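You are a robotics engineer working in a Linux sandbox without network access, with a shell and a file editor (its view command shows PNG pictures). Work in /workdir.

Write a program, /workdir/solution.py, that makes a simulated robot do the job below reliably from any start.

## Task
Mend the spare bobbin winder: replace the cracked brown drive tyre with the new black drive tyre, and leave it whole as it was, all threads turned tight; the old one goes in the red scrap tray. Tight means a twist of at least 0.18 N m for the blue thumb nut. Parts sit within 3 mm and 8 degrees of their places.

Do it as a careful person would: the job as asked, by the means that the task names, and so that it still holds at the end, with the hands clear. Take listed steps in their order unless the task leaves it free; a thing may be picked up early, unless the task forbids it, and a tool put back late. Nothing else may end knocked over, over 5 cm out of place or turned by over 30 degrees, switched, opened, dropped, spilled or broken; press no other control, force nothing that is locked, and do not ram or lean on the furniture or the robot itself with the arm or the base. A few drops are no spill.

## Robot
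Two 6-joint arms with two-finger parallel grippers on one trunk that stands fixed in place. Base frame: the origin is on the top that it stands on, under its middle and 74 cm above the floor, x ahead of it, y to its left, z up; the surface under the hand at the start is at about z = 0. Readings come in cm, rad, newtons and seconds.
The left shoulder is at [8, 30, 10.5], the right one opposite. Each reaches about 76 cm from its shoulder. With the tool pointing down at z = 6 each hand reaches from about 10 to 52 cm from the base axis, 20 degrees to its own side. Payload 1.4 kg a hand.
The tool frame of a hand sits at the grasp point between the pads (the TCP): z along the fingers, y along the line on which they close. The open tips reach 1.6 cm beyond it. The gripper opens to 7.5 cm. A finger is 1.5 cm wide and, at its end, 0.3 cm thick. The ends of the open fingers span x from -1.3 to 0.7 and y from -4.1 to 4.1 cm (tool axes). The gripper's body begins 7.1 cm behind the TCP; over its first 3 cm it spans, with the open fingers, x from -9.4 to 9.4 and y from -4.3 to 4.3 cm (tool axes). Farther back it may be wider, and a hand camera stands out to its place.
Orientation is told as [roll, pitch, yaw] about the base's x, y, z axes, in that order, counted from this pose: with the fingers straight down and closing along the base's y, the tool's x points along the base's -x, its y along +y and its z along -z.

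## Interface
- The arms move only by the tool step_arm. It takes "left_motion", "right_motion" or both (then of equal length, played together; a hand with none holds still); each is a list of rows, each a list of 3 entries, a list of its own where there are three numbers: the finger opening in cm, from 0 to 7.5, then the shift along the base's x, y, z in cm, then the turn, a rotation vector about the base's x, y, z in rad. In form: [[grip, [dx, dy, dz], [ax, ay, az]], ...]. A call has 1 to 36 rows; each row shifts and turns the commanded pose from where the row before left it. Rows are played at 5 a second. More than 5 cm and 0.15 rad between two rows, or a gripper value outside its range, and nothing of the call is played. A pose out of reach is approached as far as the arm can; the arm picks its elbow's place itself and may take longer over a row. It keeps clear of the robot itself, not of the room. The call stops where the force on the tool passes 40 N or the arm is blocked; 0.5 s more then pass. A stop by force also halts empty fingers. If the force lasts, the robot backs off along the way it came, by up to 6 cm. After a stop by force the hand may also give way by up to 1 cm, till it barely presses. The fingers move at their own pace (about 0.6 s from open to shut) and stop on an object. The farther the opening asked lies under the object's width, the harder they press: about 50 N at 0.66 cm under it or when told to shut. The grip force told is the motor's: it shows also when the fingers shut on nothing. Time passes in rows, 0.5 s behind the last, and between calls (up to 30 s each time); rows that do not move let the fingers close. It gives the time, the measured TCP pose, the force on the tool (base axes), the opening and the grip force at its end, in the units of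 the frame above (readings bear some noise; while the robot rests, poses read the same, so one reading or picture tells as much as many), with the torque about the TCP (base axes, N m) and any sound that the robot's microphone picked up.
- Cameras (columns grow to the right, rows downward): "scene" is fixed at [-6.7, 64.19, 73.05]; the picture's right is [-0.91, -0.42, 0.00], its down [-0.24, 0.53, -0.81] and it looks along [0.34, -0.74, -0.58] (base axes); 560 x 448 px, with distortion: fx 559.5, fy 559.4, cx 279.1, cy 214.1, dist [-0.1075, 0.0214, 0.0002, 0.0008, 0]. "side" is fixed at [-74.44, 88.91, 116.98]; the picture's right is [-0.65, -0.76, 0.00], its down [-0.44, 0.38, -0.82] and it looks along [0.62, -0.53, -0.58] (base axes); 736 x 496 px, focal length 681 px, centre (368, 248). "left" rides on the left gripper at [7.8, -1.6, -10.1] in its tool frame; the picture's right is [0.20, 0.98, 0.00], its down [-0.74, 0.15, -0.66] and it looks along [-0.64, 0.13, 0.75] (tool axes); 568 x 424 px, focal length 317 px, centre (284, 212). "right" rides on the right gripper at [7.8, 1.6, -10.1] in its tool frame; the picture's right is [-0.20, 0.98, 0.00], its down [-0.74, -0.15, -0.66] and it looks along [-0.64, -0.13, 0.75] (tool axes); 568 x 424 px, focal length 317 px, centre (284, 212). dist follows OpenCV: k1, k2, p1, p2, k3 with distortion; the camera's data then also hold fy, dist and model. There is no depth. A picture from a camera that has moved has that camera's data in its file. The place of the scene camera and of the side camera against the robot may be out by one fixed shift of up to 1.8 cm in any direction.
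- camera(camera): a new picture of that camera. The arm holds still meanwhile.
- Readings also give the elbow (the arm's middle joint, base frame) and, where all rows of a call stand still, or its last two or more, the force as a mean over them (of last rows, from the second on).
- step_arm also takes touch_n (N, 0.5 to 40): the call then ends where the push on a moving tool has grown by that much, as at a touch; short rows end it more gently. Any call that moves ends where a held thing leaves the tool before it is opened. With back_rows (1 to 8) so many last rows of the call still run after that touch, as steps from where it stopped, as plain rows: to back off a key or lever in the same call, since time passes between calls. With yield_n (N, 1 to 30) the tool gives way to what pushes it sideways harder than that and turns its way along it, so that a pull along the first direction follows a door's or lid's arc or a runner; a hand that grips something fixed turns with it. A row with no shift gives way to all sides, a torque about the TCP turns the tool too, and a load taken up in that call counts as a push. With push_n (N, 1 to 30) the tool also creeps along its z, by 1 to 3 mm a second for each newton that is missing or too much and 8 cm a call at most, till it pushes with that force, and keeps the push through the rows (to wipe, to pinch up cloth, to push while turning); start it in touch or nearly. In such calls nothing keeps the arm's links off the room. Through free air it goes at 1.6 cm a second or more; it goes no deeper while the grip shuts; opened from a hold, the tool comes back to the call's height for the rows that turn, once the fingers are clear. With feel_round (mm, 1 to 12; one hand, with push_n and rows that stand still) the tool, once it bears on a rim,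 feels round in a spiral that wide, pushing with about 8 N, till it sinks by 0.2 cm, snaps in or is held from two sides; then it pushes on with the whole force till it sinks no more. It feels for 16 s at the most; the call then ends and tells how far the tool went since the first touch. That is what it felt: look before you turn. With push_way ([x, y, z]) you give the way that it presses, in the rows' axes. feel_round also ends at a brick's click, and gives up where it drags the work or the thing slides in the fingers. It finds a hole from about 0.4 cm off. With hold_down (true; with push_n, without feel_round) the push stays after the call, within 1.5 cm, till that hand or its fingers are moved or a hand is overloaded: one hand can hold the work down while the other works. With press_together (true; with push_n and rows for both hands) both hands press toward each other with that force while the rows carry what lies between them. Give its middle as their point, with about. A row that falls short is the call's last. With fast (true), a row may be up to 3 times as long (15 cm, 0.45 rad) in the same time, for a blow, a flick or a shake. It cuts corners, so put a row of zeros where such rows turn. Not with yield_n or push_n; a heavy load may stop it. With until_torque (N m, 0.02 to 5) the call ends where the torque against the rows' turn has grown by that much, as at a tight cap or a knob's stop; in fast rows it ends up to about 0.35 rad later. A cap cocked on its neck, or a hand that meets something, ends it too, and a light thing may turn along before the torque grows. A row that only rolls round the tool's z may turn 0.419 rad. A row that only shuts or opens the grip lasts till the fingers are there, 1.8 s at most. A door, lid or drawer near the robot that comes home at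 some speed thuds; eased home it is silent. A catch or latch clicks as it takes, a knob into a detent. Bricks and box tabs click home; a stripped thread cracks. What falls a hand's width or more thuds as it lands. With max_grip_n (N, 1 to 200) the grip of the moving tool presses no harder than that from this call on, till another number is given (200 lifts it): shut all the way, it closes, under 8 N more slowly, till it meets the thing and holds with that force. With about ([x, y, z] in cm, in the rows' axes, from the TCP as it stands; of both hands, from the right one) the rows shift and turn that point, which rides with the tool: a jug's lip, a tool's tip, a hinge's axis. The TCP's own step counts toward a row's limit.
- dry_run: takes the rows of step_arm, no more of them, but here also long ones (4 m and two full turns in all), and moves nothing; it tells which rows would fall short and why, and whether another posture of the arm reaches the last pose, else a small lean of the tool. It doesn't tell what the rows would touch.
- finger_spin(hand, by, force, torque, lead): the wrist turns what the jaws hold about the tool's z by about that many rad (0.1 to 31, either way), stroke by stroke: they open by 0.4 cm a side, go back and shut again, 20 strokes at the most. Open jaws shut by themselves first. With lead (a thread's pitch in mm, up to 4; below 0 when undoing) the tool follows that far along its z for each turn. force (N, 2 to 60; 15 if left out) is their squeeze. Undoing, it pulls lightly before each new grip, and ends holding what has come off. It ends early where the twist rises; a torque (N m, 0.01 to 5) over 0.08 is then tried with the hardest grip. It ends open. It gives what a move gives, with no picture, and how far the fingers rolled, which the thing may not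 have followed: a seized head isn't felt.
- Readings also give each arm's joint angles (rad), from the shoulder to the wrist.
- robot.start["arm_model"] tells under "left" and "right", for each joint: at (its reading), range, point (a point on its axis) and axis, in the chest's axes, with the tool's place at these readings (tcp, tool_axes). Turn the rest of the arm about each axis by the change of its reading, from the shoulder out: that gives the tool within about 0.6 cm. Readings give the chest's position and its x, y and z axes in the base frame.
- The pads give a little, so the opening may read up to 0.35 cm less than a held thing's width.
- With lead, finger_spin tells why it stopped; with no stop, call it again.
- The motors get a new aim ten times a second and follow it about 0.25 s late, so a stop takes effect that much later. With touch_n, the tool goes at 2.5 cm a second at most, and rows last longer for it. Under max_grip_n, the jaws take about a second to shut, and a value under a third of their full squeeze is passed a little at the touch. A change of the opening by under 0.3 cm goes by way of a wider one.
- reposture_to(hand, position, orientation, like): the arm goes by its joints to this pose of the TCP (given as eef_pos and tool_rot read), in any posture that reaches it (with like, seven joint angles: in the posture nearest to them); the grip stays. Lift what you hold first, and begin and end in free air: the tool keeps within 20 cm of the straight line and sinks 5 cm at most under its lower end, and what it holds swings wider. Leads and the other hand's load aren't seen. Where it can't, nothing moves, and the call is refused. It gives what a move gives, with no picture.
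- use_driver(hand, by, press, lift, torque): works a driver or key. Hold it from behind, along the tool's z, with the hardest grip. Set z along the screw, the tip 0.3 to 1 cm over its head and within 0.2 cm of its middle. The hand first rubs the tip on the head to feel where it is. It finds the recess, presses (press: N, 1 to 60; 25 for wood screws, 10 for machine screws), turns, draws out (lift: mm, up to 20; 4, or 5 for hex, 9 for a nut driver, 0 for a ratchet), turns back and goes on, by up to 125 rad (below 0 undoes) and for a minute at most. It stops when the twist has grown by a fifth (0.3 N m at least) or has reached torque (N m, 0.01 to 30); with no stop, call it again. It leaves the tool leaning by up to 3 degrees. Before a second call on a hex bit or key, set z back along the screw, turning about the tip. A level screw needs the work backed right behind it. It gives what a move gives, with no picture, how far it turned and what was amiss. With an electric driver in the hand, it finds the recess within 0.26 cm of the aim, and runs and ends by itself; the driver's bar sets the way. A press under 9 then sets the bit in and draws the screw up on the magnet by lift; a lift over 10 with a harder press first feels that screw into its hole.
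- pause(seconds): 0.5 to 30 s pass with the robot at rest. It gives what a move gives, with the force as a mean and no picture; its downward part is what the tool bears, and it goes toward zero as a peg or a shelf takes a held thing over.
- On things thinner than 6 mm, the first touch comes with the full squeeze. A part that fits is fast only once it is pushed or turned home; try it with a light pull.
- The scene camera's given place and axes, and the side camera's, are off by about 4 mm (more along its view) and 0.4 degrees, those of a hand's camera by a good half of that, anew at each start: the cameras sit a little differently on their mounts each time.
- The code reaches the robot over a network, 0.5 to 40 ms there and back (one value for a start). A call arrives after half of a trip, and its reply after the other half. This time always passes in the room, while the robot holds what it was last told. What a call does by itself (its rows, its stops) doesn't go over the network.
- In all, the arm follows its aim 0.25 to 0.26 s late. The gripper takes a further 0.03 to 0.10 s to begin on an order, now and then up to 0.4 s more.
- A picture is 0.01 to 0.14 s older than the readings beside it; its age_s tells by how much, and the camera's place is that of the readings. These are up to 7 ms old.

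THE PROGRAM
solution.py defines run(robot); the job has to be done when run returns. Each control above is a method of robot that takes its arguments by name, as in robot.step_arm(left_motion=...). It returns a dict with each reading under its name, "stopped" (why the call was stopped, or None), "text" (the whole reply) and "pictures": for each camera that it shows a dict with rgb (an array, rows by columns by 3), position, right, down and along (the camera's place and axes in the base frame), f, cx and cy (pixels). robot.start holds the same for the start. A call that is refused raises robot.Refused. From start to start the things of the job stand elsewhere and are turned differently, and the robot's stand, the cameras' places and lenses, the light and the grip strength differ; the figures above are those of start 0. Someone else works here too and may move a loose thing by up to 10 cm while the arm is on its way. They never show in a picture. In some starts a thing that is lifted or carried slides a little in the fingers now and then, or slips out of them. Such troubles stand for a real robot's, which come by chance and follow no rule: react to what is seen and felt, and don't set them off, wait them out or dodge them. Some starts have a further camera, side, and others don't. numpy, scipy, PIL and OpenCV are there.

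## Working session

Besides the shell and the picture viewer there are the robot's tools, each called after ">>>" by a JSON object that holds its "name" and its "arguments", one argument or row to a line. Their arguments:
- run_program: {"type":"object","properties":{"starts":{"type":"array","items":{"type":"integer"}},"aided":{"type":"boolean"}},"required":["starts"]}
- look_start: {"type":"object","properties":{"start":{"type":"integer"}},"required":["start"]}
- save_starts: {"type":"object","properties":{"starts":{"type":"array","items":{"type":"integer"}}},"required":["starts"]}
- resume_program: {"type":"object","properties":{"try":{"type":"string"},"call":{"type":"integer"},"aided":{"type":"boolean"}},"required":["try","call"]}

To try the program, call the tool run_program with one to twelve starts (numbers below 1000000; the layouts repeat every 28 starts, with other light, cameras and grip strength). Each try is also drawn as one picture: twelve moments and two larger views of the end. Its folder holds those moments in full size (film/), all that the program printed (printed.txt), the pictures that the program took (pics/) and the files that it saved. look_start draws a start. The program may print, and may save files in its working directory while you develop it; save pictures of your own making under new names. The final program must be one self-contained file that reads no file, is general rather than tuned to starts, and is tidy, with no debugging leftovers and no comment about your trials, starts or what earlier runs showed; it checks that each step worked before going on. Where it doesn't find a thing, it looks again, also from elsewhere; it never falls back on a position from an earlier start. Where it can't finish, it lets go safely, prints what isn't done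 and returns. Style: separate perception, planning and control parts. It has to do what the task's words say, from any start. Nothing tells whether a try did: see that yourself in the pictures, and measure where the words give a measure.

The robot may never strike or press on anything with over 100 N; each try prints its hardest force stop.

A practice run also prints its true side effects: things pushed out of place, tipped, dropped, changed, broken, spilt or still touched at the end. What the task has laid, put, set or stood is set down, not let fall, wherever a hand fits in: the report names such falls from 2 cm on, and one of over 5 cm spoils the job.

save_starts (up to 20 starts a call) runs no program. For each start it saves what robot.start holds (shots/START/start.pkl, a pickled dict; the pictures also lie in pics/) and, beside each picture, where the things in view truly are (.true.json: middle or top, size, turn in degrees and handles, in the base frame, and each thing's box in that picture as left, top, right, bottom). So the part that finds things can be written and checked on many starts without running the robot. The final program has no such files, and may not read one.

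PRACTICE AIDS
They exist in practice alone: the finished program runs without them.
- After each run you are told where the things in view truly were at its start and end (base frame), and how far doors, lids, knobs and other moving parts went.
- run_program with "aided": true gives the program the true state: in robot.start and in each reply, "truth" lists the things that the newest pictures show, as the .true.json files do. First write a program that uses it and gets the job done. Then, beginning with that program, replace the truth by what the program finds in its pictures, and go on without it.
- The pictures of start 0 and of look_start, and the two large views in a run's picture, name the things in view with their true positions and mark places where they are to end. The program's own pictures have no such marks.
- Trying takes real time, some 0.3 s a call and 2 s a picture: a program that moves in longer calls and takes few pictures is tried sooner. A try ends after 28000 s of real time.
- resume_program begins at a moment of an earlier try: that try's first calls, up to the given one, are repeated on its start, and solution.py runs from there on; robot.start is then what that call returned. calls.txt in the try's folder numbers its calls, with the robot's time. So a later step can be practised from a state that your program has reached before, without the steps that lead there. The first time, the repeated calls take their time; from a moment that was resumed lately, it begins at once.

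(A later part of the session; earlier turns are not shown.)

```bash
cd /workdir && cat src/g_job.py
```

```text
# ======================================================================================================
# Control: getting about and looking
# ======================================================================================================

class Scout:
    """Takes the hands about the bench, and keeps the record of the bench up to date by looking."""

    SEARCH_POINTS = [np.array((x, y, MAT_TOP)) for y in (0, -16, 14, -32) for x in (34, 18)]

    def __init__(self, robot):
        self.robot, self.bench = robot, Bench()
        self.hands = [Hand(robot, side) for side in ("right", "left")]
        self.camera_shifts = {name: np.zeros(3) for name in ("scene", "side") if name in robot.start["pictures"]}
        self.worker, self.helper = self.hands

    @property
    def holder(self):
        return next((hand for hand in self.hands if hand.held), None)

    def other(self, hand):
        return self.helper if hand is self.worker else self.worker

    def route(self, hand, goal):
        """Take the other hand out of the way, and give this one's waypoints to a goal."""
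        self.withdraw(self.other(hand))
        return plan_route(hand.arm, hand.pose, goal, hand.hull, self.bench.obstacles(), bool(hand.held))

    def travel(self, hand, goal):
        hand.follow(self.route(hand, goal))

    def withdraw(self, hand):
        if length(hand.pose.p - hand.home.p) > 4:
            hand.follow(plan_route(hand.arm, hand.pose, hand.home, hand.hull, self.bench.obstacles(), False))

    def look_at(self, point, height, hand=None):
        hand = hand or self.holder or min(self.hands, key=lambda each: level_distance(each.arm.base, point))
        if not hand.held:
            hand.opening = WIDE_OPEN
        self.travel(hand, plan_view(hand.arm, point, height, hand.hull, self.bench.obstacles()))
        return hand.look()

    def fixed_view(self, name):
        view = View(self.robot.camera(camera=name)["pictures"][name])
        view.camera = view.camera.shifted(self.camera_shifts[name])
        return view

    def search_views(self, near=None):
        """Views for a search: of the place where the thing was, then from the fixed cameras, then of the whole bench."""
        points = self.SEARCH_POINTS
        if near is not None:
            yield self.look_at(np.r_[near[:2], MAT_TOP], 13.0)
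            points = sorted(points, key=lambda point: level_distance(point, near))
        for hand in self.hands:
            if not hand.held:
                self.withdraw(hand)
        yield from map(self.fixed_view, self.camera_shifts)
        for point in points:
            yield self.look_at(point, 14.0)

    def note_bare_mat(self, view):
        self.bench.bare_mat |= from_above(view, "green", MAT_TOP)[1]

    # ---- the winder ----

    def take_bearings(self, hand, view, seen):
        """The winder stands upright on the mat: correct the arm's readings by how its camera saw it."""
        tool = Pose(view.tool.p, swing(seen.axis, UP) @ view.tool.R)
        winder = tool @ view.tool.inverse() @ seen
        if hand is self.worker or level_distance(winder.p, self.bench.winder.p) > 3.5:
            self.bench.winder = Pose(np.r_[winder.p[:2], MAT_TOP], winder.R)
        tool = tool.shifted(self.bench.winder.p - winder.p)
        hand.arm.correct(hand.read_tool, tool)
        return view.taken_from(tool)

    def spindle_feet(self, view, near, within):
        """Places at which the spindle may stand, going by one view."""
        nuts = spot_part(view, NUT, MAT_TOP + NUT.seat, cells_near(near, within)) if NUT in self.bench.stack else []
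        mat = mat_region(self.bench.bare_mat | from_above(view, "green", MAT_TOP)[1], 1.0)
        return ([nut - NUT.seat * UP for score, nut in nuts if score > 0.75]
                or spot_winder(view, mat & cells_near(near, within + 8)))

    def sight_winder(self, hand, foot):
        """Look for the winder from close by, with its spindle standing about at foot; tells whether it is there."""
        view, fits = self.look_at(foot + 6 * UP, 7.0, hand), []
        for guess in self.spindle_feet(view, foot, 6.0) + [foot]:
            fits.append(acquire_winder(view, self.bench.stack, guess, hand.covers))
        best = max(fits, key=lambda fit: fit.quality)
        if best.quality > WINDER_QUALITY:
            self.note_bare_mat(self.take_bearings(hand, view, best.pose))
        return best.quality > WINDER_QUALITY

    def choose_worker(self, foot):
        """The hand that can turn farther round the spindle works on it."""
        worker, helper = (np.ptp(plan_strokes(hand.arm, foot)) for hand in (self.worker, self.helper))
        if helper > worker + 0.15:
            self.worker, self.helper = self.helper, self.worker

    def find_winder(self):
        if self.bench.winder is None:
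            feet = (foot for view in self.search_views() for foot in self.spindle_feet(view, CELLS.mean((0, 1)), 24.0))
        else:
            last = self.bench.winder.p
            feet = chain([last], (foot for view in self.search_views(last) for foot in self.spindle_feet(view, last, 15.0)))
        for foot in feet:
            self.choose_worker(foot)
            if self.sight_winder(self.holder or self.worker, foot):
                return self.choose_worker(self.bench.winder.p)
        raise Setback("the winder can't be found")

    def watch_winder(self, hand):
        """Take a picture at the winder, and take the hand's bearings from it."""
        view = hand.look()
        model, spread = winder_model(self.bench.stack), spread_of(0.3, 0.2, 0.01, 0.03)
        fit = track(view, model, self.bench.winder, spread, 0.72, hand.covers)
        if fit.quality < 0.5:
            raise Setback("the winder isn't where it was")
        return self.take_bearings(hand, view, fit.pose)

    def brief(self, hand):
        """Let a hand that hasn't seen the winder yet take its bearings from it."""
        if not hand.arm.lean.any():
            self.sight_winder(hand, self.bench.winder.p)

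    def survey(self):
        """Find the winder, and line the fixed cameras up on it."""
        views = {name: self.fixed_view(name) for name in self.camera_shifts}
        self.find_winder()
        for name, view in views.items():
            for _, nut in spot_part(view, NUT, MAT_TOP + NUT.seat, cells_near(self.bench.winder.p, 4.0))[:1]:
                shift = self.bench.on_spindle(NUT.seat).p - nut
                self.camera_shifts[name] += shift
                view.camera = view.camera.shifted(shift)
                self.note_bare_mat(view)

    # ---- the other things ----

    def find_tray(self):
        for view in self.search_views(self.bench.tray and self.bench.tray.p):
            tray = spot_tray(view)
            if tray is not None:
                self.bench.tray = tray
                return
        raise Setback("the red scrap tray can't be found")

    def likely_places(self, view, part):
        """Where a loose part may lie, going by one view: on the winder's body, on the mat or beside it."""
        region = mat_region(self.bench.bare_mat, 6.0)
        for thing in ROBOT_ITSELF:
            region &= thing.distance(CELLS) > 1
        spots = spot_part(view, part, MAT_TOP + BODY_HEIGHT, self.bench.body.distance(CELLS) < 0)
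        spots += spot_part(view, part, MAT_TOP, region)
        return [point for score, point in sorted(spots, key=lambda spot: -spot[0]) if score > 0.5]

    def find_part(self, part):
        """Search the bench for a loose part; each likely place is looked at from close by."""
        tried = []
        for view in self.search_views(self.bench.missed.get(part)):
            for point in self.likely_places(view, part):
                if all(length(point - other) > 2.5 for other in tried):
                    tried.append(point)
                    pose = acquire_part(self.look_at(point, 9.0), part, point, 5.0)
                    if pose is not None:
                        self.bench.loose[part] = pose
                        return
        raise Setback(f"the {part.name} can't be found")


# ======================================================================================================
# Control: handling the parts
# ======================================================================================================

SQUEEZE = 30.0
HOVER = 4.5


def steer(hand, aim, tolerance, tries=4):
    """Look and correct until the grip is at the pose that aim gives from a fresh picture."""
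    for _ in range(tries):
        goal = aim()
        step = hand.pose.step_to(goal)
        if length(step[:2]) < tolerance and abs(step[2]) < max(tolerance, 0.13) and length(step[3:5]) < 0.04:
            return
        hand.follow([goal])


class Carrier:
    """Picks loose parts up from the bench and sets them down."""

    def __init__(self, scout):
        self.scout, self.bench = scout, scout.bench
        self.failed_grasps = []

    def feasible(self, hand, grasps):
        """The best of the grasps that the arm can really go to, those like one that failed last; None if there is none."""
        def failures(grasp):
            return sum(length(grasp[1].step_to(other) * (1, 1, 1, 4, 4, 4)) < 2.0 for other in self.failed_grasps)

        for _, grip in sorted(grasps, key=failures)[:25]:
            if hand.reaches(self.scout.route(hand, grip @ raised(HOVER)) + [grip @ raised(-1.0)]):
                return grip
        return None

    def grasp_for(self, hand, part):
        return self.feasible(hand, plan_picking(self.bench, hand.arm, part))

    def hover_over(self, hand, part):
        """Bring the open hand over a loose part, following it if it has been moved; gives the grasp."""
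        hand.opening = WIDE_OPEN
        for _ in range(5):
            grip, expected = self.grasp_for(hand, part), self.bench.loose[part]
            if grip is None:
                raise Setback(f"the {hand.side} hand can't get at the {part.name}")
            self.scout.travel(hand, grip @ raised(HOVER))
            seen = acquire_part(hand.look(), part, expected.p, 12.0)
            if seen is None:
                raise Missing(part, expected.p, "isn't where it was")
            self.bench.loose[part] = seen
            if length(seen.p - expected.p) < 1.5 and angle_between(seen.axis, expected.axis) < 0.1:
                break
        return grip

    def pick_up(self, hand, part):
        bench, grip = self.bench, self.hover_over(hand, part)

        def over_part(height):
            return Pose(bench.loose[part].p + height * grip.axis, grip.R)

        def aim(height):
            fit = track(hand.look(), [(part.shape, Pose())], bench.loose[part], spread_of(0.3, 0.15, 0.02), 0.6)
            if fit.quality < PART_QUALITY:
                raise Missing(part, bench.loose[part].p, "isn't where it was")
            bench.loose[part] = fit.pose
            return over_part(height)

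        hand.opening = min(part.width + part.gap, WIDE_OPEN)
        hand.follow([over_part(part.shape.height + 0.6)])
        steer(hand, lambda: aim(part.shape.height + 0.5), 0.25)
        self.failed_grasps.append(grip)
        hand.follow([over_part(part.tip_height + 0.4)])
        hand.feel_along(-grip.axis, over_part(part.tip_height - 0.2).local(hand.pose.p)[2])
        hand.relax()
        miss = hand.pose.local(aim(part.tip_height).p)
        if abs(miss[0]) > 0.3 + 0.06 * part.width or not -0.4 < miss[2] < 0.85:
            raise Setback(f"the fingers didn't get round the {part.name}")
        hand.close_on(part, bench.loose[part], SQUEEZE)
        del bench.loose[part]
        hand.follow([hand.pose.shifted(2.0 * UP)])
        hand.look()
        self.failed_grasps.clear()

    def carry_over(self, hand, spot):
        """Carry the held part to where it can be lowered on to a spot, and look down; None if it can't get there."""
        grip = self.feasible(hand, plan_laying(hand.arm, hand.held.part, spot, self.bench.obstacles(), hand.held.pitch))
        if grip is None:
            return None
        self.scout.travel(hand, hand.holding_at(spot + 3.5 * UP, grip.R))
        return hand.look()

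    def set_down(self, hand, spot):
        """Lower the held part from over a spot until it rests there, and let go."""
        part = hand.held.part
        hand.follow([hand.holding_at(spot + 1.0 * UP, hand.pose.R)])
        if not hand.feel_along(-UP, 3.2):
            raise Setback(f"nothing bears the {part.name} where it was to be set down")
        rest = Pose(hand.pose.at(hand.held.pose.p))
        hand.let_go(1.2)
        self.bench.loose[part] = rest
        hand.follow([hand.pose.shifted(HOVER * UP)])

    def parking_spot(self, part, hands):
        """Where to lay a part; the small ones leave room for passing a tyre from hand to hand, if they can."""
        obstacles, arms = self.bench.obstacles(), [hand.arm for hand in hands]
        if part.shape is not TYRE_SHAPE:
            passing = plan_parking(self.bench, [hand.arm for hand in self.scout.hands], OLD_TYRE, obstacles)
            if passing is not None:
                kept = Obstacle(Pose(passing), (0, 0), TYRE_SHAPE.radius + 0.5, MAT_TOP + TYRE_SHAPE.height)
                spot = plan_parking(self.bench, arms, part, obstacles + [kept])
                if spot is not None:
                    return spot
        return plan_parking(self.bench, arms, part, obstacles)

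    def park(self, hand, hands):
        """Lay the held part on a bare spot of the mat that all of these hands reach."""
        part = hand.held.part
        for _ in range(6):
            spot = self.parking_spot(part, hands)
            if spot is None:
                break
            view = self.carry_over(hand, spot)
            if view is None:
                self.bench.bare_mat &= ~cells_near(spot, 1.0)
                continue
            seen, green = from_above(view, "green", MAT_TOP, hand.covers)
            under = seen & cells_near(spot, part.shape.radius + 0.8)
            if np.sum(under & ~green) <= 0.1 * np.sum(under):
                return self.set_down(hand, spot)
            self.bench.bare_mat &= green | ~(seen & cells_near(spot, 8.0))
        raise Setback(f"there is no room on the mat for the {part.name}")

    def lay_in_tray(self, hand):
        """Lay the held tyre in the middle of the tray."""
        for _ in range(4):
            expected = self.bench.tray
            view = self.carry_over(hand, expected.at(TRAY_FLOOR * UP))
            if view is None:
                raise Setback(f"the {hand.side} hand doesn't reach the tray")
            tray = spot_tray(view, hand.covers)
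            if tray is None:
                self.scout.find_tray()
                continue
            self.bench.tray = tray
            if level_distance(tray.p, expected.p) < 1.5:
                return self.set_down(hand, tray.at(TRAY_FLOOR * UP))
        raise Setback("the tray isn't where it was")


class Fitter:
    """Takes parts off the spindle and threads them on."""

    def __init__(self, scout):
        self.scout, self.bench = scout, scout.bench

    @property
    def hand(self):
        return self.scout.worker

    def yaw_range(self):
        return plan_strokes(self.hand.arm, self.bench.winder.p, self.hand.held.pitch if self.hand.held else 0.0)

    def spindle_yaw(self):
        return float(np.clip(self.hand.arm.bearing(self.bench.winder.p), *self.yaw_range()))

    def on_axis(self, height, yaw):
        return upright(self.bench.on_spindle(height).p, yaw)

    def holding_on_axis(self, height, yaw, offset=0.0):
        """The grip that holds the part level on the spindle's axis; the offset counts away from the camera."""
        return self.hand.holding_level(self.on_axis(height, yaw).at((offset, 0, 0)), yaw)

    def held_height(self):
        return self.bench.winder.local(self.hand.pose.at(self.hand.held.pose.p))[2]

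    def holds_on_spindle(self):
        hand = self.hand
        return hand.held and level_distance(hand.pose.p, self.bench.winder.p) < 2.0 and self.held_height() < SPINDLE_HEIGHT - 0.1

    def hover(self, yaw):
        self.hand.opening = WIDE_OPEN
        self.scout.travel(self.hand, self.on_axis(SPINDLE_HEIGHT + 2.8, yaw))

    def reach_round(self, part, yaw):
        """Bring the open fingers round the top part of the stack."""
        hand, height = self.hand, self.bench.stack[part]

        def aim(height):
            self.scout.watch_winder(hand)
            return self.on_axis(height, yaw)

        self.hover(yaw)
        hand.opening = min(part.width + part.gap, WIDE_OPEN)
        hand.follow([aim(SPINDLE_HEIGHT + 2.2), self.on_axis(height + part.shape.height + 0.3, yaw)])
        steer(hand, lambda: aim(height + part.tip_height), 0.15)

    def take_hold(self, part):
        self.hand.close_on(part, self.bench.on_spindle(self.bench.stack[part]), SQUEEZE)
        del self.bench.stack[part]

    def leave_on_spindle(self):
        part, height = self.hand.held.part, self.held_height()
        self.hand.let_go(part.gap + 0.4)
        self.bench.stack[part] = height

    def draw_off(self):
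        """Lift the held part along the spindle until it is clear of it."""
        if self.hand.feel_along(UP, SPINDLE_HEIGHT + 0.4 - self.held_height(), 0.6):
            raise Setback(f"the {self.hand.held.part.name} sticks on the spindle")
        self.hand.look()

    def take_off(self, part):
        self.reach_round(part, self.spindle_yaw())
        self.take_hold(part)
        self.draw_off()

    def measure(self, part):
        """Note from a fresh picture how high a part sits on the spindle."""
        view = self.scout.watch_winder(self.hand)
        self.bench.stack.pop(part, None)
        height, quality = height_on_spindle(view, part, self.bench.winder, part.seat - 0.2, part.seat + 1.2)
        if quality < PART_QUALITY:
            raise Missing(part, self.bench.winder.p, "isn't on the spindle")
        self.bench.stack[part] = height
        return height

    def centre_over(self, height, yaw, tolerance, offset=0.0):
        """Steer the held part on to the spindle's axis at a height."""
        def aim():
            self.scout.watch_winder(self.hand)
            return self.holding_on_axis(height, yaw, offset)

        steer(self.hand, aim, tolerance, 5)

    def bring_over_spindle(self, yaw):
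        self.scout.travel(self.hand, self.holding_on_axis(SPINDLE_HEIGHT + 1.5, yaw))
        self.centre_over(SPINDLE_HEIGHT + 1.2, yaw, 0.6)

    def put_on(self, part):
        """Thread the held part on the spindle and down to its seat."""
        hand, yaw = self.hand, self.spindle_yaw()
        self.bring_over_spindle(yaw)
        mouth, tolerance = (HUB_HEIGHT, 0.12) if part is NEW_TYRE else (SPINDLE_HEIGHT, 0.08)
        hand.follow([self.holding_on_axis(height, yaw) for height in (SPINDLE_HEIGHT + 0.6, mouth + 0.3)])
        for offset in (0, 0, -0.07, 0.07, -0.14, 0.14, 0):
            self.centre_over(mouth + 0.25, yaw, tolerance, offset)
            hand.feel_along(-UP, mouth - part.seat + 1.0)
            self.scout.watch_winder(hand)
            if self.held_height() < part.seat + 0.4:
                break
            hand.nudge(0.3 * UP)
        else:
            raise Setback(f"the {part.name} doesn't go on the spindle")
        self.leave_on_spindle()
        hand.follow([self.on_axis(SPINDLE_HEIGHT + 2.0, yaw)])
        if self.measure(part) > part.seat + 0.15:
            raise Setback(f"the {part.name} isn't down on its seat")
        self.bench.stack[part] = part.seat


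class NutDriver(Fitter):
    """Turns the thumb nut off and on, stroke by stroke."""

    SEATING_TORQUE, TIGHT_TORQUE = 0.15, 0.25  # N m; the second is 0.18 with a margin for the rough reading
    MOST_TURN = 60.0

    def strokes(self):
        return range(int(self.MOST_TURN / max(np.ptp(self.yaw_range()), 1.0)))

    def is_loose(self):
        """Try the held nut with a light pull."""
        self.hand.relax()
        before = self.hand.pose.p[2]
        self.hand.nudge(0.7 * UP)
        return self.hand.pose.p[2] - before > 0.33

    def regrip(self, end):
        """Let go of the nut, swing the open fingers back round it to an end of their range, and take hold again."""
        hand = self.hand
        self.leave_on_spindle()
        bearing, yaw = hand.arm.bearing(self.bench.winder.p), self.yaw_range()[end]
        goal = self.on_axis(self.bench.stack[NUT] + NUT.tip_height, yaw)
        hand.follow(plan_swivel(hand.pose, goal, wrap(yaw - bearing) - wrap(hand.pose.yaw - bearing)))
        steer(hand, lambda: self.on_axis(self.measure(NUT) + NUT.tip_height, yaw), 0.28)
        self.take_hold(NUT)

    def unscrew(self):
        first, last = self.yaw_range()
        self.reach_round(NUT, first)
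        self.take_hold(NUT)
        for _ in self.strokes():
            nearly_off = self.held_height() > SPINDLE_HEIGHT - 0.32
            self.hand.screw(last - first)
            if nearly_off and self.is_loose():
                return self.draw_off()
            self.regrip(0)
        raise Setback("the thumb nut doesn't come off")

    def start(self):
        """Set the held nut on the spindle, and turn it until its thread has taken."""
        hand, (first, last) = self.hand, self.yaw_range()
        self.bring_over_spindle(last)
        hand.follow([self.holding_on_axis(SPINDLE_HEIGHT + 0.35, last)])
        for offset in (0, 0, -0.07, 0.07, -0.14, 0.14, 0):
            self.centre_over(SPINDLE_HEIGHT + 0.3, last, 0.1, offset)
            hand.feel_along(-UP, 1.2)
            self.scout.watch_winder(hand)
            hand.screw(first - last, press=0.5, until_torque=self.SEATING_TORQUE)
            if not self.is_loose():
                return self.regrip(1)
            hand.follow(plan_swivel(hand.pose, self.holding_on_axis(SPINDLE_HEIGHT + 0.6, last), (last - first) / 2))
        raise Setback("the thumb nut doesn't take on its thread")

    def run_down(self):
        """Turn the held nut down until it bears on the collar; gives the twist that is read while it runs free."""
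        idle, stalls = [0.04], 0
        for _ in self.strokes():
            free = self.hand.screw(-np.ptp(self.yaw_range()), press=0.2, until_torque=self.SEATING_TORQUE)
            twist = self.hand.twist
            self.regrip(1)
            if free and twist < np.median(idle) + self.SEATING_TORQUE:
                idle.append(twist)
                stalls = 0
            elif self.held_height() < NUT.seat + 0.15:
                return max(float(np.median(idle)), 0.02)
            else:
                stalls += 1
            if stalls == 4:
                self.leave_on_spindle()
                self.unscrew()
                break
        raise Setback("the thumb nut doesn't run down on its thread")

    def tighten(self):
        """Run the nut down, then turn it a little at a time, pressing the winder to the mat, until it is tight."""
        hand = self.hand
        if not hand.held:
            self.reach_round(NUT, self.yaw_range()[1])
            self.take_hold(NUT)
        idle = self.run_down()
        heading = self.bench.winder.yaw
        for _ in range(3):
            twists = [0.0]
            for _ in range(int(np.ptp(self.yaw_range()) / 0.25)):
                hand.screw(-0.25, 0.05, press=0.7)
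                twists.append(hand.twist - idle)
                if np.mean(twists[-2:]) > self.TIGHT_TORQUE:
                    return self.leave_on_spindle()
                self.scout.watch_winder(hand)
                if abs(wrap(self.bench.winder.yaw - heading)) > 0.12:
                    raise Setback("the winder turns along with the thumb nut")
            self.regrip(1)
        raise Setback("the thumb nut doesn't come tight")


# ======================================================================================================
# Control: the job
# ======================================================================================================

class Job:
    """The steps of the repair, each of which can be begun again after a setback."""

    TRIES = 4

    def __init__(self, robot):
        self.scout = Scout(robot)
        self.bench = self.scout.bench
        self.carrier, self.fitter, self.driver = Carrier(self.scout), Fitter(self.scout), NutDriver(self.scout)

    # ---- getting hold of a part ----

    def fetch(self, part, wanted):
        """Get a part into a hand, wherever it is: into the wanted one if that can get at it."""
        scout, bench = self.scout, self.bench
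        if scout.holder:
            return
        if part is NUT and part in bench.stack:
            self.driver.unscrew()
        elif part in bench.stack:
            self.fitter.take_off(part)
        else:
            if part not in bench.loose:
                scout.find_part(part)
            hand = wanted if self.carrier.grasp_for(wanted, part) else scout.other(wanted)
            scout.brief(hand)
            self.carrier.pick_up(hand, part)

    def get_hold(self, part, wanted):
        """Get a part squarely into the wanted hand, by way of a spot on the mat if need be."""
        for _ in range(3):
            self.fetch(part, wanted)
            holder = self.scout.holder
            if holder is wanted and abs(holder.held.pitch) < 0.25:
                return
            self.carrier.park(holder, {holder, wanted})
        raise Setback(f"the {wanted.side} hand gets no proper hold of the {part.name}")

    # ---- the steps ----

    def look_round(self, part):
        for hand in self.scout.hands:
            if not hand.friction.any():
                hand.calibrate()
        self.scout.survey()
        self.scout.find_tray()
        self.scout.find_part(part)

    def lay_aside(self, part):
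        self.fetch(part, self.scout.worker)
        self.carrier.park(self.scout.holder, {self.scout.holder, self.scout.worker})

    def scrap(self, part):
        scout, bench = self.scout, self.bench
        grasps = plan_laying(scout.worker.arm, part, bench.tray.at(TRAY_FLOOR * UP), bench.obstacles(but=part))
        hand = scout.worker if self.carrier.feasible(scout.worker, grasps) else scout.helper
        self.get_hold(part, hand)
        self.carrier.lay_in_tray(hand)
        view = hand.look()
        pose = acquire_part(view, part, bench.loose[part].p, 6.0)
        if pose is None or not lies_in_tray(view, pose):
            raise Setback(f"the {part.name} doesn't lie in the tray")

    def fit(self, part):
        if self.bench.stack.get(part, np.inf) > part.seat + 0.15:
            self.get_hold(part, self.scout.worker)
            self.fitter.put_on(part)

    def do_up(self, part):
        if part not in self.bench.stack:
            self.get_hold(part, self.scout.worker)
            self.driver.start()
        self.driver.tighten()
        self.driver.hover(self.driver.spindle_yaw())
        if abs(self.driver.measure(part) - part.seat) > 0.2:
            raise Setback(f"the {part.name} isn't down on its seat")

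    # ---- setbacks ----

    def recover(self, part):
        """Find out again where the winder stands, and whether a part that isn't accounted for sits on it."""
        scout, bench = self.scout, self.bench
        if self.fitter.holds_on_spindle():
            self.fitter.leave_on_spindle()
        scout.find_winder()
        if not scout.holder and part not in bench.loose:
            self.fitter.hover(self.fitter.spindle_yaw())
            try:
                self.fitter.measure(part)
            except Missing:
                bench.missed.setdefault(part, bench.winder.p)

    def attempt(self, name, step, part):
        for number in range(self.TRIES):
            try:
                if number and self.bench.winder is not None:
                    self.recover(part)
                step(part)
                return True
            except Setback as setback:
                print(f"{name}: {setback}")
                if isinstance(setback, Missing):
                    self.bench.loose.pop(setback.part, None)
                    self.bench.missed[setback.part] = setback.point
        return False

    def stand_clear(self):
        """Let go safely of what is still held, and take the hands away."""
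        for number in range(self.TRIES):
            try:
                holder = self.scout.holder
                if self.fitter.holds_on_spindle():
                    self.fitter.leave_on_spindle()
                elif holder and number == 0:
                    self.carrier.park(holder, {holder})
                elif holder and holder.feel_along(-UP, 20.0):
                    holder.let_go(1.2)
                for hand in self.scout.hands:
                    self.scout.withdraw(hand)
                return
            except Setback as setback:
                print(f"stand clear: {setback}")

    def run(self):
        steps = [("look round the bench", self.look_round, NEW_TYRE)]
        steps += [(f"take off the {part.name}", self.lay_aside, part) for part in (NUT, COLLAR, PLATE)]
        steps += [("lay the old tyre in the scrap tray", self.scrap, OLD_TYRE)]
        steps += [(f"fit the {part.name}", self.fit, part) for part in (NEW_TYRE, PLATE, COLLAR)]
        steps += [("do up the thumb nut", self.do_up, NUT)]
        while steps and self.attempt(*steps[0]):
            del steps[0]
        self.stand_clear()
        print("Not done: " + "; ".join(name for name, _, _ in steps) if steps else "The winder is mended.")


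def run(robot):
    Job(robot).run()
```

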